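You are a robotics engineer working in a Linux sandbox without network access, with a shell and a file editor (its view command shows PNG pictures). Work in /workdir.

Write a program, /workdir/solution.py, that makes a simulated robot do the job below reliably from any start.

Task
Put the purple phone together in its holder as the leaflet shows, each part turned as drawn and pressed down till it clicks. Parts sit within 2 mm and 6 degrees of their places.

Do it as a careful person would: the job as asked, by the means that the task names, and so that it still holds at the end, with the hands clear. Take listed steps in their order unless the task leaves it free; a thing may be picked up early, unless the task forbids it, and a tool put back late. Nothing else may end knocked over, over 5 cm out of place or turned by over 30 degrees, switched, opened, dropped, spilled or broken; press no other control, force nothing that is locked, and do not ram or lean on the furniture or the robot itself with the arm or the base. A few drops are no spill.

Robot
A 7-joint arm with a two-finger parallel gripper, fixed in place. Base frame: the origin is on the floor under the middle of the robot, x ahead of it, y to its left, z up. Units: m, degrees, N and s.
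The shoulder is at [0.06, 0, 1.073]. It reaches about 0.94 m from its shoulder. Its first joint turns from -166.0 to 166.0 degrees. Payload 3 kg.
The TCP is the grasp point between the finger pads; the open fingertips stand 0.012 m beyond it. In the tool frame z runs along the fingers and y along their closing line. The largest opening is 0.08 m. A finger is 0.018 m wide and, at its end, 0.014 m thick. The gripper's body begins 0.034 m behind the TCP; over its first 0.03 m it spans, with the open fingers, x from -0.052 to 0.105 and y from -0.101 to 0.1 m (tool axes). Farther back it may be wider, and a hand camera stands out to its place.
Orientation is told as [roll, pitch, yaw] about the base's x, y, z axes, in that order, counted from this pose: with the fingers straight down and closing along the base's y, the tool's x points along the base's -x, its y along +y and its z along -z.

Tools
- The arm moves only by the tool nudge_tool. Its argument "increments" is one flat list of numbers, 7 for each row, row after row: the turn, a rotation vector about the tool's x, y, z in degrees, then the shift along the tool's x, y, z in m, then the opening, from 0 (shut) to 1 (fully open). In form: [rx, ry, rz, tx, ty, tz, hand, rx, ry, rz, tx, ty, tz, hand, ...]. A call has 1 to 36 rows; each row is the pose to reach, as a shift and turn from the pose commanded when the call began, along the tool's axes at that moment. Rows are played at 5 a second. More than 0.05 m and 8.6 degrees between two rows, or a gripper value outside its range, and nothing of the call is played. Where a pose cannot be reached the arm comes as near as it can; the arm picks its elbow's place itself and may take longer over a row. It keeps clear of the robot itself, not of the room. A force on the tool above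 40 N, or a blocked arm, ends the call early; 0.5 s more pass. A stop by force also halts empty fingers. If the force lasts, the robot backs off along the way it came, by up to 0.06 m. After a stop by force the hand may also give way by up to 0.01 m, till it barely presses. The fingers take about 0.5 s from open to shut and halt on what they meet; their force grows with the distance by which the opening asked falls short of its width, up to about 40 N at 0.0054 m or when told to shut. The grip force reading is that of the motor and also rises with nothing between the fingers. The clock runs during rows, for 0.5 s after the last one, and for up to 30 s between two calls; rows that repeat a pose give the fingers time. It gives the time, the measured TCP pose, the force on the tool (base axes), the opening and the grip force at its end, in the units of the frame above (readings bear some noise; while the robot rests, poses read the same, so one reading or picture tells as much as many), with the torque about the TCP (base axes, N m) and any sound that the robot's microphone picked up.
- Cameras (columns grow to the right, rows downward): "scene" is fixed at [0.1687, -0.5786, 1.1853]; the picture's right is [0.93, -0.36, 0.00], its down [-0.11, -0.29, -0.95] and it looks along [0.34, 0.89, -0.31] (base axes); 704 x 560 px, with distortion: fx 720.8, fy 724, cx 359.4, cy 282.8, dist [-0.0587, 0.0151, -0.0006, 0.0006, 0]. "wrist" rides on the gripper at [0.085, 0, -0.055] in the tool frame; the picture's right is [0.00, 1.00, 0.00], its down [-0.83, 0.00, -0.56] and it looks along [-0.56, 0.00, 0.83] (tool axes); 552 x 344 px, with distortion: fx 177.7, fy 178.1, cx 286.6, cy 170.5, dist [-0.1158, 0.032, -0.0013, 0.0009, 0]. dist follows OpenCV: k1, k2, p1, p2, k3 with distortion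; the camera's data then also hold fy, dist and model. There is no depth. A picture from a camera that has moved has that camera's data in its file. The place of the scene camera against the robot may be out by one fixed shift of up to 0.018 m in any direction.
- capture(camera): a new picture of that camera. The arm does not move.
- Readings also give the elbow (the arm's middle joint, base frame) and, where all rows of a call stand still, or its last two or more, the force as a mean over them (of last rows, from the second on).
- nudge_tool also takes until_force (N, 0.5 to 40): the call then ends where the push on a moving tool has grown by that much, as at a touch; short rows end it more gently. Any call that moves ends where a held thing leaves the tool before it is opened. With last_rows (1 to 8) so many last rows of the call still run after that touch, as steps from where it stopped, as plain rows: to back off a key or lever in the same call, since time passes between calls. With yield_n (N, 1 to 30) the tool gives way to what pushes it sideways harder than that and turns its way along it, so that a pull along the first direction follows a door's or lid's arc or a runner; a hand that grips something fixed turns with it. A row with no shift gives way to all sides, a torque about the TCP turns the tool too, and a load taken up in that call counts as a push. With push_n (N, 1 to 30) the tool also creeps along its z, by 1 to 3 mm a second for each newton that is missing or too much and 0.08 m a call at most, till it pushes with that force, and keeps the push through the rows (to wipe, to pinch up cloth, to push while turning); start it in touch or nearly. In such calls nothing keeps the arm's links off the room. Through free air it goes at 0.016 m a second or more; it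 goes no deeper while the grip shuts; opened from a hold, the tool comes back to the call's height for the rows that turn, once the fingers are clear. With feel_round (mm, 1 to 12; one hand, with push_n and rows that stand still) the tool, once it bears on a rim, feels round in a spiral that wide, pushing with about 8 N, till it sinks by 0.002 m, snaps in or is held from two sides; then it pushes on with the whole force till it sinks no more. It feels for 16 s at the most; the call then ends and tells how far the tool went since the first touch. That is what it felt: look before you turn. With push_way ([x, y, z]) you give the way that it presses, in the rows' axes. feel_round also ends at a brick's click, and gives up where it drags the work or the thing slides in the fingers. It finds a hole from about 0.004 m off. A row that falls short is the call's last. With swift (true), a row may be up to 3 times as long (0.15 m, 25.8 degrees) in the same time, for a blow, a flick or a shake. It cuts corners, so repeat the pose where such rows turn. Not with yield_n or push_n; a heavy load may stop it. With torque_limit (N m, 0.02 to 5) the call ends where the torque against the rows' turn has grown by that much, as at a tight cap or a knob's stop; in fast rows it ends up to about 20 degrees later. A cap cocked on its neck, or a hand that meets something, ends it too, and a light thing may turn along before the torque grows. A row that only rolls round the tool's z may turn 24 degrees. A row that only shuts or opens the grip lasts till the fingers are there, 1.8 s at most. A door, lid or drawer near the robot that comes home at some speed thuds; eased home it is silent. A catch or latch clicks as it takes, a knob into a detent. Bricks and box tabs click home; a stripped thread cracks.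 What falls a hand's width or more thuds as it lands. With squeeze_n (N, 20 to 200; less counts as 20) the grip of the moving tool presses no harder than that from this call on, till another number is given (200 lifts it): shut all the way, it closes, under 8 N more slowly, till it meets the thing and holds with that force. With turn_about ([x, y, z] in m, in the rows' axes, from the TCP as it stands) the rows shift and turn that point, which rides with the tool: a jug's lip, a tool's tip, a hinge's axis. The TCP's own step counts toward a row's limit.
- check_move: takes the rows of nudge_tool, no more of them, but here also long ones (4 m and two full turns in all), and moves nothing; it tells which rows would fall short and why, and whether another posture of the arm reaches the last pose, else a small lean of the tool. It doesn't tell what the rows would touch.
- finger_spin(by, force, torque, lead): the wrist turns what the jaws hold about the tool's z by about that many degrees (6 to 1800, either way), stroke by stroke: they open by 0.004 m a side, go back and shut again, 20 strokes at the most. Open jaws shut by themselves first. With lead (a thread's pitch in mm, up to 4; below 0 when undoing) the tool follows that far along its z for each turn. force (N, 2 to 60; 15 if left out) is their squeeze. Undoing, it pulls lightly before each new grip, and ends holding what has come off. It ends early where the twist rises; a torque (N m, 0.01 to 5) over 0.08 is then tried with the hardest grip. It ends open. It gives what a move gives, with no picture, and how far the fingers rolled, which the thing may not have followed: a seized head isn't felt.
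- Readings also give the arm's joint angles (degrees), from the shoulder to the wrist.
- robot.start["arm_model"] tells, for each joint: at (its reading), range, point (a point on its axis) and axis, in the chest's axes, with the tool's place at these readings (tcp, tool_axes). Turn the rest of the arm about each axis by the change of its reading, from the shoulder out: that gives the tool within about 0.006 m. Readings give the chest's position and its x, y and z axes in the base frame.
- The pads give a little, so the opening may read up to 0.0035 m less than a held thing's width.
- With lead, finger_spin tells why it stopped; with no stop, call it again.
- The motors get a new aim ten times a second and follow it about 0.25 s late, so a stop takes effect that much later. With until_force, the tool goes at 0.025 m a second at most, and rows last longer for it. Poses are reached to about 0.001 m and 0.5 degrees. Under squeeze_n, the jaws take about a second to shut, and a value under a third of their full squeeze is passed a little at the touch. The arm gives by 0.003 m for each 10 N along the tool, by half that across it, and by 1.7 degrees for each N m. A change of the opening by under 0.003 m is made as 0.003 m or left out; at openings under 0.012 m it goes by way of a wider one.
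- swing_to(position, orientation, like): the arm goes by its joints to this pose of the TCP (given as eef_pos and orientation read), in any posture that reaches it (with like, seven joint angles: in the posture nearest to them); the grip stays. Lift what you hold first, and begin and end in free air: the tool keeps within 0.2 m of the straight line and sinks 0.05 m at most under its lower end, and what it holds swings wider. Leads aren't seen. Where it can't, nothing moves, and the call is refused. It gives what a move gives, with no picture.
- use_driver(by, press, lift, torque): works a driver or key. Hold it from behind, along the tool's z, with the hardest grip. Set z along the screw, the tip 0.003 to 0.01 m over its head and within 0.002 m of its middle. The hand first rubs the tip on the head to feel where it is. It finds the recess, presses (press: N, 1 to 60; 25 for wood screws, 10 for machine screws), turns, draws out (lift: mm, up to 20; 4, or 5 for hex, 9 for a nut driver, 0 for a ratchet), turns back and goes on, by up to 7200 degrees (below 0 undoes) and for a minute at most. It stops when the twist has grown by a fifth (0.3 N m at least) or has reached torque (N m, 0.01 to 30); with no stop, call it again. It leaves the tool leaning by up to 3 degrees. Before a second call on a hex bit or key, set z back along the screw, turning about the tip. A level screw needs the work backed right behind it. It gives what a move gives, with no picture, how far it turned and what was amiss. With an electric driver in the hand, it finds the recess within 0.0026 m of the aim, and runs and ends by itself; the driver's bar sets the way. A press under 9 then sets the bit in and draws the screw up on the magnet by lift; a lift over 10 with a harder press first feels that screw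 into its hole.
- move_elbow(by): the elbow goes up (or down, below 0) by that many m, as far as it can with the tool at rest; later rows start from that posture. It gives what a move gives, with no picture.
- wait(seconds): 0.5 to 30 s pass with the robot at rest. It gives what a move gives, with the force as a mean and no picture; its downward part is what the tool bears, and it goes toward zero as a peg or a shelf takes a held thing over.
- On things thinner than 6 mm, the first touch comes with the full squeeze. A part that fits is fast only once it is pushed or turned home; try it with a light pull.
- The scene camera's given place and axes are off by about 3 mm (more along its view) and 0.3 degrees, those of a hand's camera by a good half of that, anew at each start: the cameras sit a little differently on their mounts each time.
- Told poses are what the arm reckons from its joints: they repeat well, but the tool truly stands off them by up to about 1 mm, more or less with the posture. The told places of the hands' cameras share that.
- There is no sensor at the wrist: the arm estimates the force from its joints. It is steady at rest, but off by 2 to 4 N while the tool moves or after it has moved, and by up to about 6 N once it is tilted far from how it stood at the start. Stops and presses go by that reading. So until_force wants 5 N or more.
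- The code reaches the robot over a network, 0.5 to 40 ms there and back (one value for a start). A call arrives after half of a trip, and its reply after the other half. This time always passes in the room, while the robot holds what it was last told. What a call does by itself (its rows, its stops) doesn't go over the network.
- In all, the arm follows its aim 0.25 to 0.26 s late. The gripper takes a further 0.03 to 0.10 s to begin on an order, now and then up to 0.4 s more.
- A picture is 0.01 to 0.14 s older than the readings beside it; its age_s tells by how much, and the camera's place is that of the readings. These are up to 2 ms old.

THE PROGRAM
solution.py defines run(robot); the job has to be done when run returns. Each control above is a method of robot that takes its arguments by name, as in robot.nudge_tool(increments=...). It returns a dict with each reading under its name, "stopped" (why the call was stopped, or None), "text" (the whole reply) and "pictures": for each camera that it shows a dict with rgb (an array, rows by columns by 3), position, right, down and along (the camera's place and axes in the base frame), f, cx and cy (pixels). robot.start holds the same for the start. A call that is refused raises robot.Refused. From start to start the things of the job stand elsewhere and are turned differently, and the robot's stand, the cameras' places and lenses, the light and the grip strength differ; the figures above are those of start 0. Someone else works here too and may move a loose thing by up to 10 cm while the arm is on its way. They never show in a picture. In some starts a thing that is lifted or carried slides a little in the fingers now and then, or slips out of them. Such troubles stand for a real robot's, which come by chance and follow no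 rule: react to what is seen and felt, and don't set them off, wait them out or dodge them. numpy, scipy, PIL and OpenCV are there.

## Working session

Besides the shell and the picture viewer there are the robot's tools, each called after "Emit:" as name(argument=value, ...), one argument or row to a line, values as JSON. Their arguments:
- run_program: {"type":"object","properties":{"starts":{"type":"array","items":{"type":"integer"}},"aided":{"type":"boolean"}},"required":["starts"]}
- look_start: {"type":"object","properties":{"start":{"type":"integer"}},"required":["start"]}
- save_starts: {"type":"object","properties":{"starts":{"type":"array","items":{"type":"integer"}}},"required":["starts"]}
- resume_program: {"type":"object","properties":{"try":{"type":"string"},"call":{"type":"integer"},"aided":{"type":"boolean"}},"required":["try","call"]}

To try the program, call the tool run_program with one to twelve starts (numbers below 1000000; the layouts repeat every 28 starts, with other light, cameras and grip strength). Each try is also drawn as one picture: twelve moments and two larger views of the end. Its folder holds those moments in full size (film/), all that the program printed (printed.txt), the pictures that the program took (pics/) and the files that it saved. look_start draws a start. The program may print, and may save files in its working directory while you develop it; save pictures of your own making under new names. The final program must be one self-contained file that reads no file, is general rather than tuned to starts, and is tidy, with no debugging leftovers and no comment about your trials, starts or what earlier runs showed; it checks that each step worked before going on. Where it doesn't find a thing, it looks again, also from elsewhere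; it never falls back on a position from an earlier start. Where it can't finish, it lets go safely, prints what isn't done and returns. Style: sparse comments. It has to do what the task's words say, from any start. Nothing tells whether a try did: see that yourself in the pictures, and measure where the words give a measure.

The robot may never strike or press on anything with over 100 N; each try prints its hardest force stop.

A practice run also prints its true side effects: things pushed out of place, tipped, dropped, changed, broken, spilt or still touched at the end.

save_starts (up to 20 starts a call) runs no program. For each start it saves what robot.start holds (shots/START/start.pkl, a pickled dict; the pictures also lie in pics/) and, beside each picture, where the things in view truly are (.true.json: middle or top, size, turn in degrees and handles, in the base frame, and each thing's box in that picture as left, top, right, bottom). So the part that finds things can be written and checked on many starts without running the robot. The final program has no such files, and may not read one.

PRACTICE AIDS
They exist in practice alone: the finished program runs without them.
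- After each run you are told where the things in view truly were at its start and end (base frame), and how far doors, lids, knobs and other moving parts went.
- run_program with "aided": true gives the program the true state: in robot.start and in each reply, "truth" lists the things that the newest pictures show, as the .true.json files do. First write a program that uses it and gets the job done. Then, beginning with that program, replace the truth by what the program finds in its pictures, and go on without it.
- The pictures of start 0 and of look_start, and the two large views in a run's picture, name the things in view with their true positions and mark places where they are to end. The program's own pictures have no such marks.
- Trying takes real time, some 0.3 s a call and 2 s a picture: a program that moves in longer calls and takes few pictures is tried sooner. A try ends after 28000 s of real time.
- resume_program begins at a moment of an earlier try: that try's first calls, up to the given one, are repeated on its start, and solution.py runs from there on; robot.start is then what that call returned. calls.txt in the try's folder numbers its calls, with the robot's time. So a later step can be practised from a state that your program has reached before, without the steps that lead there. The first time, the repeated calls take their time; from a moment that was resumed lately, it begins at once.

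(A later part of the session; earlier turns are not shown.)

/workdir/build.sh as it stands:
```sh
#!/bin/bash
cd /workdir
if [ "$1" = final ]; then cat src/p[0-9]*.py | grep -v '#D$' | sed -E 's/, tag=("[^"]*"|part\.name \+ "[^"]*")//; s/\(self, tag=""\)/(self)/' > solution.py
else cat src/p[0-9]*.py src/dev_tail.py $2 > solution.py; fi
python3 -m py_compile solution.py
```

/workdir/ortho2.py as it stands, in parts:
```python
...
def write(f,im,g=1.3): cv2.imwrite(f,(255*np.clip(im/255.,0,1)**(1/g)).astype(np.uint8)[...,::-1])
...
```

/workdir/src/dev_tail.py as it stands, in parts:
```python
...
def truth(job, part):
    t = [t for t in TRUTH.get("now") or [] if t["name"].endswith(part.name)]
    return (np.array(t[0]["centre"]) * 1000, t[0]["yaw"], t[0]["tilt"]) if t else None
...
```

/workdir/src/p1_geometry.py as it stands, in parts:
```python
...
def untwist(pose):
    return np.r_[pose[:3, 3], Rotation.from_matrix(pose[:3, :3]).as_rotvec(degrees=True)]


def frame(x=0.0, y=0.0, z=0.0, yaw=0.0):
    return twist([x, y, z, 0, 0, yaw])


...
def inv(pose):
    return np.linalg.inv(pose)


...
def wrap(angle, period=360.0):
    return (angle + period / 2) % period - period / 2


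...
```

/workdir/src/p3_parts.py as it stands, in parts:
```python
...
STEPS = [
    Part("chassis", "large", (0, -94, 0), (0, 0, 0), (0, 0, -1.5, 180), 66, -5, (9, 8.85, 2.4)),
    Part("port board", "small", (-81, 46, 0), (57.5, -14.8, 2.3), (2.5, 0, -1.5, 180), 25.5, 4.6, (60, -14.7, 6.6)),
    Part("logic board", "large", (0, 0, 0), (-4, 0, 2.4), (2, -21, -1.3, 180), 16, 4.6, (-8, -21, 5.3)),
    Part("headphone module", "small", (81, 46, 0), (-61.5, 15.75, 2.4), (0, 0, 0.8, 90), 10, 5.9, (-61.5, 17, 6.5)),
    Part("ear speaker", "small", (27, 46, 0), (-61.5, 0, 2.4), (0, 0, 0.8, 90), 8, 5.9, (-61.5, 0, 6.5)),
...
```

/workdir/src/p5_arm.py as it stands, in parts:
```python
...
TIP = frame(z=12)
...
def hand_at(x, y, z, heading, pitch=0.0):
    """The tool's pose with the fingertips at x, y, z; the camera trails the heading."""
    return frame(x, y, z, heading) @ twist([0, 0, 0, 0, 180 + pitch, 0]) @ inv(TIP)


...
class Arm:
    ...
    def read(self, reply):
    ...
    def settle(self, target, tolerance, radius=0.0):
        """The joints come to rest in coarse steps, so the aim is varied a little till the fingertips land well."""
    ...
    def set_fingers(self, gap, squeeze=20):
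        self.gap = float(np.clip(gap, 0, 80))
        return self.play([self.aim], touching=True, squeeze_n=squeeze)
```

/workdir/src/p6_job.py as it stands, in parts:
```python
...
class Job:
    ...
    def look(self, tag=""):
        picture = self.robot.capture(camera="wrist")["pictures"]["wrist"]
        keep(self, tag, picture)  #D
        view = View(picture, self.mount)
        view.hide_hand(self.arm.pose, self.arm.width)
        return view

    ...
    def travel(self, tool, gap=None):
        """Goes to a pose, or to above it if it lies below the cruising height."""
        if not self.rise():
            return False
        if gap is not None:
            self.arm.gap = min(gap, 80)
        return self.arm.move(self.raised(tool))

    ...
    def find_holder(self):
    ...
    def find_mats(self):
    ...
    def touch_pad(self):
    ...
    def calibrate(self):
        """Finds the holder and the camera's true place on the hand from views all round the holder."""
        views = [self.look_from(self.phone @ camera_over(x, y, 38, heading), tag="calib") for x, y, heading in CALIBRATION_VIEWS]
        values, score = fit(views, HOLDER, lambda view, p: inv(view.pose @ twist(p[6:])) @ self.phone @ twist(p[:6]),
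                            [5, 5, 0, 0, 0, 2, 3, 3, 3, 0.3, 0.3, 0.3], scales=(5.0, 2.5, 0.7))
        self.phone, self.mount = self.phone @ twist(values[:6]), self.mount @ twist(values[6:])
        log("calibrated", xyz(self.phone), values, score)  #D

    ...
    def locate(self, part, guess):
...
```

```bash
cd /workdir && cat src/p2_shapes.py && cat x6.py x7.py dev.py summ.py
```

```text
# ---------------------------------------------------------------- the kit
# A shape is a list of rounded boxes (x, y, length, width, radius, foot, top, colour), lowest first.

def slab(length, width, radius, top, colour, x=0, y=0, foot=0):
    return x, y, length, width, radius, foot, top, colour


def mark(x, y, length, width, z, colour, radius=0.2):
    return x, y, length, width, radius, z, z, colour


def disc(x, y, diameter, z, colour):
    return mark(x, y, diameter, diameter, z, colour, diameter / 2)


def camera_module(size, colour):
    return [slab(size, size, 0.6, 3, "black"), mark(0, 0, size - 0.3, size - 0.3, 3, colour),
            slab(0.78 * size, 0.78 * size, 0.39 * size, 3.6, "lens", foot=3), disc(0, 0, 0.56 * size, 3.7, "glass")]


def shield(length, width, holes):
    return [slab(length, width, 0.6, 2.15, "steel")] + [disc(x, y, 1, 2.15, "black") for x, y in holes]


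def fence(x, y, length, width):
    return [slab(length - 2.5, 0.9, 0.1, 2.6, "tin", x, y + side * width / 2, 1.3) for side in (-1, 1)] + \
        [slab(0.9, width - 2.5, 0.1, 2.6, "tin", x + side * length / 2, y, 1.3) for side in (-1, 1)]


def card_reader(x, width):
    return [slab(13, width, 0.3, 2.8, "chip", x, -21, 1.3)] + \
        [mark(x + i * 3.5, -21 + j * 2, 2.3, 1.3, 2.8, "gold") for i in (-1, 0, 1) for j in (-1, 1)]


CORNERS = [(i, j) for i in (-1, 1) for j in (-1, 1)]
SCREWS = [disc(93 * i, 43 * j, size, -6.85, colour) for size, colour in ((7.8, "silver"), (3.3, "black"))
          for i, j in CORNERS]
HOLDER = [slab(202.5, 102.5, 6, -7.8, "slate", foot=-13.8), disc(-84.5, 0, 12, -7.8, "red"),
          mark(0, -45.7, 55, 5, -7.8, "tin"), *SCREWS, slab(126, 50, 2, 0, "chip", foot=-7.8),
          *[slab(22, 6, 0.3, 3.1, "steel", 59.1 * i, 36.4 * j, -7.8) for i, j in CORNERS],
          *[slab(6, 22, 0.3, 3.1, "steel", 73.3 * i, 22 * j, -7.8) for i, j in CORNERS]]
CHASSIS_MARKS = [mark(-43, 15.85, 16, 20, 1.85, "yellow", 0.5), mark(9, 8.85, 72, 34, 1.85, "black"),
                 mark(-6, -21.1, 32, 8, 1.85, "pink", 1)]
BOARD_MARKS = [mark(-39, 17, 10.5, 12.5, 1.4, "chip"), mark(-11, -21, 23.5, 5.4, 1.4, "chip"),
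               mark(-39, -3, 8, 8, 1.4, "black"), mark(-39, -19, 10, 10, 1.4, "black"),
               mark(-39, -3, 5.5, 5.5, 1.4, "gold"), mark(-39, -19, 5.5, 5.5, 1.4, "gold"),
               mark(47.5, -21.1, 2.7, 8.1, 1.4, "gold"), *card_reader(15.5, 10), *card_reader(34, 9),
               *fence(-39, 17, 18.6, 20.6), *fence(-39, -3, 11.6, 11.6), *fence(-39, -19, 13.6, 13.6),
               *fence(-11, -21, 31.6, 13.6)]
SHAPES = {
    "chassis": [slab(140, 66, 9, 3.6, "silver"), *CHASSIS_MARKS, mark(-61.5, 15.7, 8.6, 7.6, 2, "grey"),
                mark(-61.5, 0, 6.6, 12.6, 2, "grey"), mark(-61.5, -16, 7.6, 7.6, 2, "grey"),
                disc(57.5, 23.6, 7.6, 2, "grey"), mark(57.9, 8.2, 13.6, 14.6, 2, "grey"),
                mark(57.5, -14.8, 13.6, 24.2, 2, "grey")],
    "port board": [slab(15, 25.5, 0.5, 1.3, "green"), mark(-4, -6.3, 2.7, 8.2, 1.5, "gold"),
                   slab(7, 8.8, 0.8, 4.3, "steel", 4, 6.2, 1.3)],
    "logic board": [slab(22, 58, 0.5, 1.3, "teal", x=-39), slab(100, 16, 0.5, 1.3, "teal", y=-21), *BOARD_MARKS],
    "headphone module": [slab(10, 9, 1, 4, "white"), mark(3.15, 0, 2.5, 6.9, 4, "orange")],
    "ear speaker": [slab(7.9, 13.9, 1.5, 3.9, "black"), mark(0, 0, 4.6, 10.5, 4, "steel", 2.2)],
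    "selfie camera": camera_module(8.9, "blue"),
    "coin motor": [slab(9, 9, 4.5, 4, "steel"), disc(0, 0, 6.4, 4.1, "red")],
    "speaker block": [slab(14.9, 15.9, 2, 4.9, "black"), mark(0, 0, 10.1, 12.1, 5, "copper", 3),
                      mark(0, 0, 5.9, 7.9, 5, "chip", 1.8)],
    "square shield": shield(17, 19, [(5 * i, 4.75 * j) for i in (-1, 0, 1) for j in (-1, 1)]),
    "zoom camera": camera_module(9.9, "brass"),
    "wide camera": camera_module(12, "steel"),
    "memory card": [slab(15, 11, 0.8, 0.7, "red"), mark(-5, 0, 4, 9.6, 0.7, "white")],
    "micro sim": [slab(15, 12, 0.8, 0.7, "yellow"), mark(-4.9, 0, 3.5, 10.1, 0.7, "navy")],
    "long shield": shield(30, 12, [(4.6 * (i - 2.5), 3 * j) for i in range(6) for j in (-1, 1)]),
    "link board": [slab(15, 11, 0.5, 2.3, "black"), mark(0, 0, 14.8, 10.7, 2.3, "steel"),
                   mark(0, 0, 6.3, 10.4, 2.3, "orange")],
    "pouch battery": [slab(75.6, 37.6, 1.5, 4, "black"), mark(-32, 0, 9.8, 34.4, 4, "yellow", 1),
                      mark(5.1, 0, 62.4, 34.4, 4, "white", 1)],
    "antenna cover": [slab(7.6, 2.2, 0.3, 4.5, "grey", y=-24), slab(7.6, 2.2, 0.3, 4.5, "grey", y=24),
                      slab(7.6, 50, 0.6, 5.7, "tin", foot=4.5),
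                      *[mark(x * s, y * s, length, width, 5.7, "brass") for s in (-1, 1)
                        for x, y, length, width in ((0, 20.9, 5.2, 1.3), (2, 14.5, 1.3, 14), (-2, 12, 1.3, 19))]],
    "charging coil": [slab(75.6, 37.6, 0.5, 0.85, "black"), mark(-26.9, 0, 20.4, 12.5, 0.9, "orange"),
                      disc(5.1, 0, 35.1, 0.9, "copper"), disc(5.1, 0, 12.7, 0.9, "black")],
    "back shell": [slab(140.2, 66.1, 9, 5.2, "purple"), mark(28, 0, 29, 4, 5.2, "lilac"),
                   disc(-43, -3, 9.4, 4.9, "mat"), disc(-43, -19, 9.4, 4.9, "mat")],
    "camera bezel": [slab(17, 33, 3.5, 2.1, "steel"), mark(0, 0, 16.2, 32.3, 2.1, "black", 3),
                     *[disc(0, y, size, 2.1, colour) for size, colour in ((11.2, "silver"), (9, "black"), (4.4, "navy"))
                       for y in (-8, 8)]],
}
from dataclasses import replace
def exp(self):
    self.find_holder(); self.touch_pad()
    self.calibrate(); self.find_mats()
    P={p.name:p for p in STEPS}; arm=self.arm; rng=np.random.default_rng(1)
    for name in ("zoom camera","wide camera","selfie camera","ear speaker"):
        part=P[name]; self.locate(part,self.mats["small"]@frame(*part.rest[:2],0,part.rest[2]))
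    def tilt(part,tag):
        self.look(tag); t=truth(self,part); return t and t[2]
    for name in ("link board","square shield","long shield","port board"):
        part=P[name]; w=part.width; pose=self.locate(part,self.mats["small"]@frame(*part.rest[:2],0,part.rest[2])); prev=0
        for k in range(24):
            f=(5.2,3.9,2.4,0.9)[k%4 if k<16 else k%3]
            T=pose@hand_at(*part.grip[:2],-f,part.grip[3]); g=T
            if k==0: self.travel(T,round(w)+5)
            T=T@frame(0,rng.normal(0,.3))
            arm.settle(T,0.4); err=(arm.pose@TIP-T@TIP)[:3,3]; e=untwist(inv(g@TIP)@arm.pose@TIP)
            arm.set_fingers(w-0.2,200); w0=arm.width-w; f0=arm.reply["grip_force"]; t0=tilt(part,"s1")
            arm.set_fingers(0)
            t1=tilt(part,"s2")
            print("TRIAL",name.replace(" ","_"),"f",f,"ez %5.2f dy %5.2f roll %4.1f"%(err[2],e[1]-prev,e[3]),"| w %4.1f F %.1f"%(w0,f0),"tilt",t0,"| w %.1f F"%(arm.width-w),arm.reply["grip_force"],"tilt",t1,flush=True); prev=e[1]
            arm.set_fingers(round(w)+5,200)
            if t1 is None or t1>40: break
Job.run=exp
def exp(self):
    arm=self.arm
    def rows(gaps,sq):
        arm.read(self.robot.nudge_tool(increments=[float(x) for g in gaps for x in (0,0,0,0,0,0,g/80)],squeeze_n=sq)); return round(arm.width,1)
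    for name,gaps,sq in (("80,19",[80,19.3],200),("80,19 sq",[80,19.3],20),("0,19",[0,19.3],200),("0,19 sq",[0,19.3],20),("50,19",[50,19.3],200),("35,19",[35,19.3],200),("80,80,19",[80,80,19.3],200),("60,40,19",[60,40,19.3],200),("30,5,19",[30,5,19.3],200)):
        rows([0],20); rows([19.3],200)
        print(name,[rows(gaps,sq) for k in range(12)],arm.reply["clock"])
    print("steps",[rows([g],200) for g in (19.3,23.3,19.3,40.3,19.3,80,19.3,79.3,19.3,5.3,8.3,9.3,10.3,9.3,8.4,0,1.3,0,2.3,0,19.3)])
    print("steps sq",[rows([g],20) for g in (19.3,23.3,19.3,40.3,19.3,80,19.3,79.3,19.3,5.3,8.3,9.3,10.3,9.3,8.4,0,1.3,0,2.3,0,19.3)])
Job.run=exp
import pickle,json,time,glob,sys
for f in sorted(glob.glob('/workdir/src/p[0-9]*.py')): exec(compile(open(f).read(),f,'exec'))
np.set_printoptions(precision=2,suppress=True,linewidth=170)
def xyz(T): return np.r_[T[:3,3],yaw_of(T)]
def load(run):
    out=[]
    with open(glob.glob(f'/workdir/runs/{run}*')[0]+'/pics.pkl','rb') as f:
        while True:
            try: d=pickle.load(f)
            except EOFError: return out
            v=View(d['pic'],d['mount']); v.hide_hand(d['tool'],d['width']); v.__dict__.update({k:d[k] for k in d if k!='pic'}); out.append(v)
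def outline(im,v,shape,pose,z,off=(0,0),col=(255,0,255)):
    for x,y,a,b,r,foot,top,_ in shape:
        t=np.radians(np.arange(0,360,15)+7.5); pts=np.c_[x+np.sign(np.cos(t))*(a/2-r)+r*np.cos(t),y+np.sign(np.sin(t))*(b/2-r)+r*np.sin(t),t*0+top]
        pts=np.concatenate([np.linspace(p,q,4) for p,q in zip(pts,np.roll(pts,-1,0))])
        uv=(v.pixels(apply(inv(v.pose)@pose,pts))-off+.5)*z-.5; cv2.polylines(im,[np.int32(uv*16)],True,col,1,cv2.LINE_AA,4)
def tile(v,crop=(0,0,552,344),z=1.5,over=(),label=None):
    im=cv2.resize(v.rgb[crop[1]:crop[3],crop[0]:crop[2]],None,fx=z,fy=z,interpolation=cv2.INTER_CUBIC); im=(255*np.clip(im/255,0,1)**(1/1.5)).astype(np.uint8).copy()
    for shape,pose in over: outline(im,v,shape,pose,z,crop[:2])
    cv2.putText(im,label or v.tag,(4,14),0,0.5,(255,255,0),1); return im
def sheet(ims,n=2,out='tmp/sheet.png'):
    ims=list(ims)
    while len(ims)%n: ims.append(ims[0]*0)
    cv2.imwrite(out,np.vstack([np.hstack(ims[k:k+n]) for k in range(0,len(ims),n)])[...,::-1])
PART={p.name:p for p in STEPS}
import sys,re,glob
for d in sorted(glob.glob(f'runs/{sys.argv[1]}_*')):
    print('==',d); row=''
    for l in open(d+'/printed.txt'):
        l=l.rstrip(); b=l[5:]
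        if re.match(r'[a-z]',b) and not re.search(r'\[',b): print(row); row=b[:9].ljust(10)
        elif 'calibrated' in b or b.startswith('phone'): print(b)
        elif 'refine' in b: m=re.findall(r'\[([^\]]*)\]',b); row+=' z%5.2f'%float(m[0].split()[2])
        elif b.startswith('  closed'): t=b.split(); row+=' c%4.1f/%-4.1f'%(float(t[2]),float(t[3]))
        elif b.startswith('  lifted'): m=re.search(r'truth \(array\(\[(.*?)\]\), np.float64\((.*?)\), (\d+)',b); row+=(' up [%s] t%-3s'%(' '.join('%4.1f'%float(x) for x in m.group(1).split(',')),m.group(3)) if m else '')
        elif 'lost at' in b or 'lies at' in b or 'TROUBLE' in b: row+='\n      '+b[:140]
        elif 'gripped' in b: t=b.split(); m=re.findall(r'\[([^\]]*)\]',b); row+=' dw%5.1f f%4.0f ez%5.2f'%(float(t[2])-float(t[1]),float(t[3]),float(m[0].split()[2]))
        elif b.startswith('  held'): m=re.search(r'truth \(array\(\[(.*?)\]\), np.float64\((.*?)\), (\d+)',b); row+=(' held [%s] %4.0f t%-3s'%(' '.join('%4.1f'%float(x) for x in m.group(1).split(',')),float(m.group(2)),m.group(3)) if m else '')
        elif 'release' in b: row+=' rel '+' '.join('%4.1f'%float(x) for x in re.findall(r'\[([^\]]*)\]',b)[0].split()[:3])
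        elif b.startswith('  press'): t=re.findall(r'\(([-\d.]+), (-?\d+)\)',b); row+=f' {b.split()[1]} {t[-1][1]}N'
        elif '>>' in b and 'snap' not in b: row+='\n      '+b[:110]+'\n          '
    print(row)
```

View /workdir/start0/pics/000_scene.png

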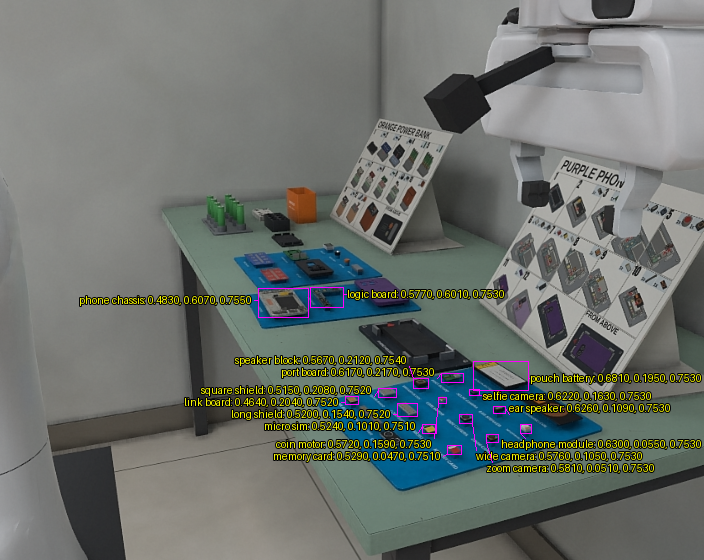

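```bash
cd /workdir && ls runs && cat runs/024*/printed.txt | head -80; nproc; free -g
```

```text
002_start1
003_start1
004_start1
005_start1
006_start1
007_start1
008_start1
009_start1
010_start1
011_start1
012_start1
013_start1
014_start1
015_start13
016_start13
017_start13
018_start0
018_start13
018_start2
018_start4
019_start13
019_start2
020_start13
020_start2
021_start0
021_start13
022_start3
022_start4
022_start5
022_start6
023_start3
023_start5
024_start13
024_start5
80,19 [18.9, 19.0, 18.9, 18.9, 19.5, 19.4, 18.9, 19.8, 19.8, 19.5, 19.6, 19.8] 24.9
80,19 sq [20.0, 20.0, 20.0, 19.8, 19.9, 20.0, 20.5, 19.8, 19.8, 19.9, 19.9, 19.8] 70.5
0,19 [19.2, 19.0, 19.0, 19.0, 19.0, 19.0, 19.0, 19.0, 19.0, 19.0, 19.0, 19.0] 89.0
0,19 sq [19.0, 19.4, 19.0, 19.4, 19.0, 19.2, 19.0, 19.4, 19.0, 19.0, 19.0, 19.0] 111.3
50,19 [19.0, 19.0, 19.0, 19.0, 19.0, 19.0, 19.0, 19.0, 19.0, 19.0, 19.0, 19.0] 129.5
35,19 [19.0, 19.0, 19.0, 19.0, 19.0, 19.2, 19.2, 19.2, 19.2, 19.2, 19.2, 19.2] 147.6
80,80,19 [18.9, 19.1, 18.9, 19.8, 19.8, 19.8, 19.8, 19.8, 19.5, 19.4, 18.9, 18.9] 173.6
60,40,19 [18.9, 19.5, 19.5, 19.5, 19.5, 19.5, 19.5, 19.5, 19.5, 19.5, 19.5, 19.5] 195.9
30,5,19 [19.0, 19.0, 19.0, 19.0, 19.0, 19.2, 19.6, 19.2, 19.2, 19.6, 19.8, 19.4] 218.4
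steps [19.4, 23.4, 19.4, 40.4, 19.4, 79.6, 19.6, 79.7, 19.6, 5.2, 8.3, 8.3, 10.3, 10.3, 8.7, 0.0, 0.0, 0.0, 2.0, 0.0, 19.0]
steps sq [19.0, 23.0, 19.0, 40.0, 19.8, 79.8, 19.8, 78.9, 18.9, 7.8, 7.8, 7.8, 10.8, 8.8, 8.8, 0.0, 0.0, 0.0, 1.6, 0.0, 19.0]
80,19 [18.7, 19.4, 19.4, 19.6, 19.6, 19.6, 19.6, 19.4, 19.3, 18.7, 19.6, 19.6] 25.6
80,19 sq [19.1, 18.9, 18.9, 20.9, 18.9, 19.8, 19.1, 19.1, 19.6, 19.6, 19.6, 19.6] 70.6
0,19 [19.1, 19.1, 19.1, 19.1, 19.1, 19.1, 19.1, 19.1, 19.1, 19.1, 19.1, 19.1] 88.5
0,19 sq [19.1, 19.1, 19.1, 19.6, 19.4, 19.4, 19.1, 19.1, 19.1, 19.1, 19.1, 19.4] 110.5
50,19 [19.1, 19.1, 19.1, 19.1, 19.1, 19.1, 19.1, 19.1, 19.1, 19.1, 19.1, 19.1] 128.3
35,19 [19.1, 19.1, 19.1, 19.1, 19.1, 19.1, 19.1, 19.1, 19.1, 19.1, 19.1, 19.1] 146.1
80,80,19 [19.1, 19.1, 18.9, 18.9, 19.3, 18.7, 19.8, 19.3, 18.9, 19.3, 19.1, 19.1] 170.5
60,40,19 [18.7, 19.6, 19.6, 19.6, 19.6, 19.6, 19.6, 19.6, 19.6, 19.6, 19.6, 19.6] 191.9
30,5,19 [19.1, 19.1, 19.4, 18.7, 19.6, 19.3, 19.4, 19.1, 19.1, 19.3, 19.4, 18.7] 213.7
steps [18.7, 22.9, 18.7, 40.9, 18.7, 79.9, 19.1, 79.0, 19.3, 4.3, 8.8, 8.8, 8.8, 8.8, 8.8, 0.0, 0.0, 0.0, 2.0, 0.0, 19.1]
steps sq [19.1, 23.0, 19.1, 40.0, 18.9, 79.9, 20.9, 79.6, 19.6, 4.9, 7.7, 7.7, 10.6, 9.4, 9.4, 0.0, 0.0, 0.0, 2.2, 0.0, 19.1]
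2
               total        used        free      shared  buff/cache   available
Mem:               3           0           3           0           0           3
Swap:              0           0           0
```

```bash
cd /workdir && python3 - <<'E'
s=open('src/p5_arm.py').read()
s+='''
    def trim_fingers(self, gap):
        """The jaws move in whole millimetres from where they stand; long quick strokes give them a new fraction."""
        self.set_fingers(gap, squeeze=200)
        for attempt in range(24):
            if abs(wrap(self.width - gap, 1)) < 0.125 + 0.005 * attempt:
                break
            strokes = [[80], [30, 5], [80, 80]][attempt % 3]
            increments = [float(value) for opening in (*strokes, gap) for value in (0, 0, 0, 0, 0, 0, opening / 80)]
            self.read(self.robot.nudge_tool(increments=increments, squeeze_n=200))
        self.tries = attempt  #D
        self.gap = self.width
'''
open('src/p5_arm.py','w').write(s)
E
cat > x8.py <<'E'
def exp(self):
    self.find_holder(); self.touch_pad()
    self.calibrate(); self.find_mats()
    P={p.name:p for p in STEPS}; arm=self.arm; rng=np.random.default_rng(int(abs(self.phone[0,3])*100))
    for name in ("zoom camera","wide camera","selfie camera","ear speaker"):
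        part=P[name]; self.locate(part,self.mats["small"]@frame(*part.rest[:2],0,part.rest[2]))
    def tilt(part,tag):
        self.look(tag); t=truth(self,part); return t and t[2]
    for name,n in (("link board",18),("square shield",18),("long shield",12),("port board",9),("micro sim",9),("memory card",9),("coin motor",9),("selfie camera",6),("camera bezel",9),("charging coil",6),("pouch battery",3)):
        part=P[name]; w=part.width; pose=self.locate(part,self.mats["small"]@frame(*part.rest[:2],0,part.rest[2])); prev=0
        for k in range(n):
            land=(0.15,0.3,0.45)[k%3]
            g=pose@hand_at(*part.grip)
            self.travel(g); arm.trim_fingers(w+5+land); wt=arm.width
            T=g@frame(0,rng.normal(0,.25))
            arm.settle(T,0.4); err=(arm.pose@TIP-T@TIP)[:3,3]; e=untwist(inv(g@TIP)@arm.pose@TIP)
            wb=arm.width
            arm.set_fingers(wt-5,200); w0=arm.width-w; f0=arm.reply["grip_force"]
            arm.set_fingers(0)
            t1=tilt(part,"s2")
            print("TRIAL",name.replace(" ","_"),"land",land,"tries",arm.tries,"wt %.1f wb %.1f"%(wt-w,wb-w),"ez %5.2f dy %5.2f roll %4.1f"%(err[2],e[1]-prev,e[3]),"| w %4.1f F %.1f"%(w0,f0),"| w %.1f F"%(arm.width-w),arm.reply["grip_force"],"tilt",t1,flush=True); prev=e[1]
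            arm.set_fingers(round(w)+5,200)
            if t1 is None or t1>40: break
Job.run=exp
E
./build.sh dev x8.py
```

```text
(no output)
```

Emit:
run_program(
  starts=[3,5,7],
  aided=true,
)

```text
start 3: the program ran to its end; ended at 1292 s after 1096 calls; force stops 1, the hardest at 40 N; side effects: none; picture: runs/025_start3/film.png
truly, at the start (base frame, m): phone chassis middle [0.499, 0.538, 0.755], turned -88.0 degrees; logic board middle [0.593, 0.541, 0.753], turned -88.0 degrees; port board middle [0.621, 0.145, 0.753], turned -97.0 degrees; selfie camera middle [0.615, 0.092, 0.753], turned -97.0 degrees; ear speaker middle [0.609, 0.038, 0.753], turned -97.0 degrees; headphone module middle [0.603, -0.016, 0.753], turned -97.0 degrees; speaker block middle [0.572, 0.151, 0.754], turned -97.0 degrees; coin motor middle [0.565, 0.097, 0.753], turned -97.0 degrees; wide camera middle [0.559, 0.044, 0.753], turned -97.0 degrees; zoom camera middle [0.553, -0.01, 0.753], turned -97.0 degrees; square shield middle [0.52, 0.157, 0.752], turned -97.0 degrees; long shield middle [0.514, 0.103, 0.752], turned -97.0 degrees; micro sim middle [0.508, 0.05, 0.751], turned -97.0 degrees; memory card middle [0.502, -0.004, 0.751], turned -97.0 degrees; link board middle [0.468, 0.163, 0.752], turned -97.0 degrees; pouch battery middle [0.68, 0.112, 0.753], turned -97.0 degrees
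truly, at the end (base frame, m): phone chassis middle [0.499, 0.538, 0.755], turned -88.0 degrees; logic board middle [0.593, 0.541, 0.753], turned -88.0 degrees; port board middle [0.627, 0.144, 0.753], turned -97.0 degrees; selfie camera middle [0.62, 0.091, 0.753], turned -97.0 degrees; ear speaker middle [0.614, 0.038, 0.753], turned -96.0 degrees; headphone module middle [0.608, -0.016, 0.753], turned -96.0 degrees; speaker block middle [0.576, 0.15, 0.754], turned -96.0 degrees; coin motor middle [0.571, 0.096, 0.756], turned -96.0 degrees; wide camera middle [0.565, 0.043, 0.753], turned -97.0 degrees; zoom camera middle [0.559, -0.01, 0.753], turned -96.0 degrees; square shield middle [0.536, 0.155, 0.75], turned -96.0 degrees; long shield middle [0.519, 0.103, 0.752], turned -96.0 degrees; micro sim middle [0.501, 0.051, 0.743], turned -97.0 degrees; memory card middle [0.497, -0.002, 0.743], turned -99.0 degrees; link board middle [0.475, 0.161, 0.752], turned -94.0 degrees; pouch battery middle [0.685, 0.111, 0.753], turned -96.0 degrees
-0.02 -0.1   0.   -0.05] [-0.71 -0.46  1.15]
TRIAL selfie_camera land 0.15 tries 10 wt 5.0 wb 5.0 ez  0.02 dy  0.08 roll -0.1 | w -0.2 F 2.8 | w -0.9 F 24.4 tilt 1
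 360    settle 4 [-0.34 -0.04 -0.62  0.3   0.2  -0.05] [ 0.44 -0.17  1.01]
TRIAL selfie_camera land 0.3 tries 2 wt 5.3 wb 5.3 ez  0.63 dy -0.43 roll  0.3 | w -0.2 F 0.6 | w -0.9 F 23.4 tilt 1
 367    settle 1 [-0.22  0.05 -0.12 -0.1   0.   -0.05] [-0.34  0.13  0.97]
TRIAL selfie_camera land 0.45 tries 13 wt 5.3 wb 5.3 ez  0.12 dy  0.27 roll -0.1 | w -0.2 F 1.7 | w -0.9 F 23.6 tilt 2
 373    settle 5 [ 0.18 -0.28 -0.22 -0.1  -0.1  -0.15] [-0.93  0.26  0.26]
TRIAL selfie_camera land 0.15 tries 6 wt 5.2 wb 5.2 ez  0.22 dy -0.05 roll -0.1 | w -0.2 F 1.5 | w -0.9 F 23.8 tilt 1
 378    settle 1 [ 0.17 -0.3  -0.22 -0.1  -0.1   0.45] [-0.72 -0.12  0.26]
TRIAL selfie_camera land 0.3 tries 8 wt 5.3 wb 5.3 ez  0.22 dy -0.10 roll -0.1 | w -0.2 F 1.1 | w -0.9 F 24.0 tilt 1
 382    settle 1 [ 0.03 -0.13  0.58 -0.1  -0.1  -0.15] [-0.6  -0.03  1.16]
TRIAL selfie_camera land 0.45 tries 5 wt 5.3 wb 5.3 ez -0.58 dy  0.52 roll -0.1 | w -0.2 F 0.7 | w -0.9 F 23.5 tilt 1
 385   search [ 6.5 -0.5  0.   0. ] 0.84
 385   refine [ 6.35 -0.38 -0.31  0.75] 0.71 [462.77  54.44 751.48  -5.89] None
 387    settle 1 [ 0.03  0.01 -0.03 -0.2  -0.1  -0.19] [-0.05 -0.15  0.87]
TRIAL camera_bezel land 0.15 tries 2 wt 5.2 wb 5.2 ez  0.03 dy -0.09 roll -0.2 | w  0.2 F 0.2 | w -0.9 F 17.6 tilt None
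 389   search [-0.7   5.63  0.    0.  ] 0.89
 390   refine [-0.84  5.32  0.65  0.12] 0.7 [673.31   3.97 752.43 -96.52] None
 392    settle 4 [-0.29  0.31 -0.02 -0.1   0.2   0.08] [-0.32 -0.43  0.17]
TRIAL charging_coil land 0.15 tries 2 wt 5.2 wb 5.2 ez  0.02 dy  0.37 roll -0.1 | w  0.4 F 1.0 | w -0.5 F 17.8 tilt None
 395   search [-0.7   4.93  0.    0.  ] 0.94
 396   refine [-0.81  4.89  0.02  0.64] 0.84 [685.37 111.27 751.8  -96.01] (array([685., 111., 753.]), -96.0, 0)
 398    settle 2 [-0.06 -0.19 -0.73 -0.1   0.1   0.09] [-0.84  0.33  0.86]
TRIAL pouch_battery land 0.15 tries 5 wt 5.3 wb 5.3 ez  0.73 dy -0.20 roll -0.1 | w  0.4 F 0.1 | w -0.5 F 17.7 tilt 1
 403    settle 9 [ 0.03 -0.14 -0.03 -0.1   0.1  -0.41] [-0.59  0.77 -0.48]
TRIAL pouch_battery land 0.3 tries 1 wt 5.4 wb 5.4 ez  0.03 dy -0.11 roll -0.1 | w  0.5 F 0.0 | w -0.5 F 18.5 tilt 0
 406    settle 2 [-0.41  0.07 -0.23 -0.1   0.1   0.09] [-0.2   0.26  0.94]
TRIAL pouch_battery land 0.45 tries 1 wt 5.4 wb 5.4 ez  0.23 dy  0.55 roll -0.1 | w  0.4 F 0.1 | w -0.5 F 18.8 tilt 0

start 5: the program ran to its end; ended at 1235 s after 1021 calls; force stops 0; side effects: none; picture: runs/025_start5/film.png
truly, at the start (base frame, m): phone chassis middle [0.05, 0.674, 0.755], turned -32.0 degrees; logic board middle [0.099, 0.754, 0.753], turned -32.0 degrees; port board middle [0.353, 0.502, 0.753], turned -45.0 degrees; selfie camera middle [0.391, 0.463, 0.753], turned -45.0 degrees; ear speaker middle [0.428, 0.425, 0.753], turned -45.0 degrees; headphone module middle [0.466, 0.386, 0.753], turned -45.0 degrees; speaker block middle [0.317, 0.467, 0.754], turned -45.0 degrees; coin motor middle [0.355, 0.428, 0.753], turned -45.0 degrees; wide camera middle [0.393, 0.39, 0.753], turned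 -45.0 degrees; zoom camera middle [0.431, 0.351, 0.753], turned -45.0 degrees; square shield middle [0.28, 0.43, 0.752], turned -45.0 degrees; long shield middle [0.318, 0.392, 0.752], turned -45.0 degrees; micro sim middle [0.356, 0.353, 0.751], turned -45.0 degrees; memory card middle [0.394, 0.315, 0.751], turned -45.0 degrees; link board middle [0.243, 0.394, 0.752], turned -45.0 degrees; pouch battery middle [0.416, 0.526, 0.753], turned -45.0 degrees
truly, at the end (base frame, m): phone chassis middle [0.05, 0.674, 0.755], turned -32.0 degrees; logic board middle [0.099, 0.754, 0.753], turned -32.0 degrees; port board middle [0.355, 0.504, 0.753], turned -46.0 degrees; selfie camera middle [0.393, 0.465, 0.753], turned -46.0 degrees; ear speaker middle [0.431, 0.426, 0.753], turned -46.0 degrees; headphone module middle [0.468, 0.388, 0.753], turned -46.0 degrees; speaker block middle [0.32, 0.469, 0.754], turned -46.0 degrees; coin motor middle [0.354, 0.426, 0.748], turned -46.0 degrees; wide camera middle [0.395, 0.391, 0.753], turned -46.0 degrees; zoom camera middle [0.433, 0.353, 0.753], turned -46.0 degrees; square shield middle [0.283, 0.433, 0.752], turned -45.0 degrees; long shield middle [0.317, 0.391, 0.749], turned -45.0 degrees; micro sim middle [0.358, 0.356, 0.751], turned -46.0 degrees; memory card middle [0.387, 0.311, 0.743], turned -47.0 degrees; link board middle [0.246, 0.396, 0.752], turned 132.0 degrees; pouch battery middle [0.418, 0.528, 0.753], turned -46.0 degrees
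 0.13  0.1   0.    0.09] [-0.16  0.04 -0.69]
TRIAL selfie_camera land 0.15 tries 6 wt 5.0 wb 5.0 ez -0.13 dy -1.02 roll  0.1 | w -0.2 F 2.6 | w -1.1 F 23.9 tilt 4
 343    settle 1 [ 0.13 -0.17  0.43  0.1  -0.   -0.01] [ 1.16 -0.32 -0.62]
TRIAL selfie_camera land 0.3 tries 1 wt 5.2 wb 5.2 ez -0.43 dy  0.35 roll  0.1 | w -0.2 F 1.2 | w -1.1 F 23.8 tilt 0
 347    settle 1 [ 0.08  0.4   0.03  0.1  -0.   -0.01] [-0.65 -0.27 -0.57]
TRIAL selfie_camera land 0.45 tries 6 wt 5.6 wb 5.6 ez -0.03 dy  0.92 roll  0.1 | w  0.2 F 0.2 | w -0.7 F 23.0 tilt 12
 350    settle 1 [-0.07 -0.28  0.23  0.1  -0.   -0.01] [ 0.24  0.04 -0.3 ]
TRIAL selfie_camera land 0.15 tries 0 wt 5.2 wb 5.2 ez -0.23 dy -0.42 roll  0.1 | w -0.2 F 1.0 | w -1.1 F 23.4 tilt 1
 355    settle 4 [-0.27 -0.06 -0.47  0.1  -0.   -0.01] [-0.44 -0.31 -1.01]
TRIAL selfie_camera land 0.3 tries 5 wt 5.2 wb 5.2 ez  0.47 dy  0.50 roll  0.1 | w -0.2 F 1.8 | w -1.1 F 23.6 tilt 1
 359    settle 2 [ 0.29 -0.04  0.33  0.1  -0.   -0.01] [-0.09  0.22  0.39]
TRIAL selfie_camera land 0.45 tries 4 wt 5.4 wb 5.4 ez -0.33 dy -0.29 roll  0.1 | w  0.0 F 0.3 | w -1.1 F 22.4 tilt 0
 361   search [ 4.  -0.5  0.   0. ] 0.82
 362   refine [ 3.75 -0.28 -0.21 -0.38] 0.68 [320.91 318.88 751.59  44.24] None
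 365    settle 4 [ 0.34  0.28 -0.3  -0.2  -0.1  -0.06] [ 0.63 -0.44 -0.8 ]
TRIAL camera_bezel land 0.15 tries 5 wt 5.0 wb 5.0 ez  0.30 dy  0.38 roll -0.2 | w -0.1 F 0.9 | w -1.0 F 17.4 tilt None
 368   search [ 1.41  3.52  0.   -0.  ] 0.89
 369   refine [ 1.4   3.1   0.21 -0.34] 0.7 [493.94 450.14 752.01 -45.72] None
 376    settle 1 [ 0.14 -0.13 -0.57 -0.    0.   -0.02] [ 1.42 -0.11  1.55]
TRIAL charging_coil land 0.15 tries 14 wt 5.2 wb 5.2 ez  0.57 dy  0.19 roll -0.0 | w  0.4 F 0.2 | w -0.5 F 18.0 tilt None
 378   search [ 2.11  4.22  0.   -0.  ] 0.93
 379   refine [ 1.66  4.06 -0.01 -0.46] 0.77 [418.94 527.49 751.79 -45.83] (array([419., 528., 753.]), -46.0, 0)
 380    settle 2 [ 0.25  0.08 -0.4  -0.    0.1   0.07] [ 0.04 -1.18  0.35]
TRIAL pouch_battery land 0.15 tries 2 wt 5.2 wb 5.2 ez  0.40 dy  0.16 roll -0.0 | w  0.4 F 0.7 | w -0.5 F 18.0 tilt 0
 383    settle 1 [ 0.05  0.28 -0.3   0.   -0.2   0.17] [ 0.09 -0.28  0.29]
TRIAL pouch_battery land 0.3 tries 0 wt 5.4 wb 5.4 ez  0.30 dy  0.22 roll  0.0 | w  0.6 F 0.1 | w -0.5 F 17.3 tilt 0
 386    settle 3 [ 0.18 -0.19  0.1  -0.1   0.4   0.07] [ 0.01 -1.79 -0.29]
TRIAL pouch_battery land 0.45 tries 0 wt 5.4 wb 5.4 ez -0.10 dy -0.26 roll -0.1 | w  0.6 F 0.1 | w -0.5 F 18.1 tilt 0

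start 7: the program ran to its end; ended at 1896 s after 1546 calls; force stops 0; side effects: none; picture: runs/025_start7/film.png
truly, at the start (base frame, m): phone chassis middle [0.062, 0.706, 0.755], turned -50.0 degrees; logic board middle [0.134, 0.766, 0.753], turned -50.0 degrees; port board middle [0.439, 0.504, 0.753], turned -47.0 degrees; selfie camera middle [0.476, 0.464, 0.753], turned -47.0 degrees; ear speaker middle [0.513, 0.424, 0.753], turned -47.0 degrees; headphone module middle [0.549, 0.385, 0.753], turned -47.0 degrees; speaker block middle [0.403, 0.47, 0.754], turned -47.0 degrees; coin motor middle [0.439, 0.43, 0.753], turned -47.0 degrees; wide camera middle [0.476, 0.39, 0.753], turned -47.0 degrees; zoom camera middle [0.513, 0.351, 0.753], turned -47.0 degrees; square shield middle [0.364, 0.434, 0.752], turned -47.0 degrees; long shield middle [0.401, 0.395, 0.752], turned -47.0 degrees; micro sim middle [0.438, 0.355, 0.751], turned -47.0 degrees; memory card middle [0.474, 0.315, 0.751], turned -47.0 degrees; link board middle [0.326, 0.399, 0.752], turned -47.0 degrees; pouch battery middle [0.503, 0.526, 0.753], turned -47.0 degrees
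truly, at the end (base frame, m): phone chassis middle [0.062, 0.706, 0.755], turned -50.0 degrees; logic board middle [0.134, 0.766, 0.753], turned -50.0 degrees; port board middle [0.439, 0.504, 0.753], turned -48.0 degrees; selfie camera middle [0.476, 0.464, 0.753], turned -48.0 degrees; ear speaker middle [0.513, 0.424, 0.753], turned -47.0 degrees; headphone module middle [0.549, 0.385, 0.753], turned -47.0 degrees; speaker block middle [0.403, 0.47, 0.754], turned -47.0 degrees; coin motor middle [0.439, 0.431, 0.753], turned -38.0 degrees; wide camera middle [0.476, 0.39, 0.753], turned -47.0 degrees; zoom camera middle [0.513, 0.351, 0.753], turned -47.0 degrees; square shield middle [0.365, 0.434, 0.752], turned -48.0 degrees; long shield middle [0.398, 0.397, 0.752], turned -47.0 degrees; micro sim middle [0.435, 0.357, 0.751], turned -47.0 degrees; memory card middle [0.475, 0.315, 0.751], turned -48.0 degrees; link board middle [0.327, 0.399, 0.752], turned -48.0 degrees; pouch battery middle [0.503, 0.526, 0.753], turned -47.0 degrees
 0)
 477    settle 1 [ 0.03  0.27 -0.06 -0.   -0.4  -0.18] [0.32 0.42 3.11]
TRIAL selfie_camera land 0.15 tries 23 wt 5.0 wb 5.0 ez  0.06 dy -0.03 roll -0.0 | w  1.0 F 0.0 | w -1.0 F 18.1 tilt 0
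 483    settle 2 [-0.25  0.28  0.14 -0.1   0.   -0.18] [ 2.26 -0.29  1.07]
TRIAL selfie_camera land 0.3 tries 11 wt 5.4 wb 5.4 ez -0.14 dy  0.17 roll -0.1 | w  0.2 F 0.1 | w -1.0 F 23.2 tilt 0
 488    settle 5 [-0.11 -0.11 -0.26  0.4  -0.1   0.02] [ 1.36 -0.32  1.81]
TRIAL selfie_camera land 0.45 tries 8 wt 5.4 wb 5.4 ez  0.26 dy -0.11 roll  0.4 | w -0.2 F 0.5 | w -1.0 F 25.8 tilt 0
 494    settle 9 [-0.17  0.02  0.04 -0.2   0.3   0.02] [0.09 0.91 0.81]
TRIAL selfie_camera land 0.15 tries 7 wt 5.0 wb 5.0 ez -0.04 dy  0.20 roll -0.2 | w  1.0 F 0.1 | w -1.0 F 18.4 tilt 0
 498    settle 1 [ 0.17 -0.05 -0.16  0.   -0.1   0.02] [-0.38 -0.3   2.89]
TRIAL selfie_camera land 0.3 tries 5 wt 5.4 wb 5.4 ez  0.16 dy -0.27 roll  0.0 | w  0.2 F 0.0 | w -1.0 F 23.6 tilt 0
 502    settle 1 [ 0.29 -0.28  0.14  0.   -0.1   0.02] [ 0.06 -0.57  1.94]
TRIAL selfie_camera land 0.45 tries 5 wt 5.4 wb 5.4 ez -0.14 dy -0.43 roll  0.0 | w  0.2 F 0.1 | w -1.0 F 23.5 tilt 0
 504   search [0. 0. 0. 0.] 0.83
 505   refine [0.01 0.07 0.26 0.02] 0.71 [399.21 319.12 751.36  42.68] None
 508    settle 1 [-0.05  0.26  0.26 -0.1  -0.    0.08] [ 0.73 -0.1   1.88]
TRIAL camera_bezel land 0.15 tries 8 wt 5.0 wb 5.0 ez -0.26 dy  0.40 roll -0.1 | w -0.2 F 0.2 | w -1.0 F 20.0 tilt None
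 510   search [-0.7  0.   0.  -0. ] 0.9
 511   refine [-0.4  -0.19  0.2   0.06] 0.75 [575.99 445.75 751.3  -47.28] None
 520    settle 8 [ 0.5   0.28 -0.17  0.2  -0.1  -0.18] [ 1.4  -0.8   0.52]
TRIAL charging_coil land 0.15 tries 23 wt 5.6 wb 5.6 ez  0.17 dy  0.67 roll  0.2 | w  0.4 F 0.0 | w -0.8 F 20.6 tilt None
 523   search [ 0.  0.  0. -0.] 0.95
 524   refine [-0.44  0.05 -0.17 -0.03] 0.85 [502.95 525.36 750.93 -47.37] (array([503., 526., 753.]), -47.0, 0)
 532    settle 2 [ 0.01  0.04 -0.5  -0.5   0.3  -0.07] [ 2.03 -0.46  0.97]
TRIAL pouch_battery land 0.15 tries 23 wt 5.6 wb 5.6 ez  0.50 dy  0.18 roll -0.5 | w  0.4 F 0.1 | w -0.8 F 20.0 tilt 0
 536    settle 2 [ 0.08 -0.35 -0.3   0.2  -0.   -0.07] [1.82 0.33 1.69]
TRIAL pouch_battery land 0.3 tries 2 wt 5.2 wb 5.2 ez  0.30 dy -0.36 roll  0.2 | w  0.4 F 0.6 | w -0.8 F 20.4 tilt 0
 540    settle 2 [-0.14 -0.19  0.   -0.3   0.2  -0.07] [2.17 0.78 2.55]
TRIAL pouch_battery land 0.45 tries 5 wt 5.6 wb 5.6 ez -0.00 dy  0.04 roll -0.3 | w  0.4 F 0.1 | w -0.4 F 16.3 tilt 0
```

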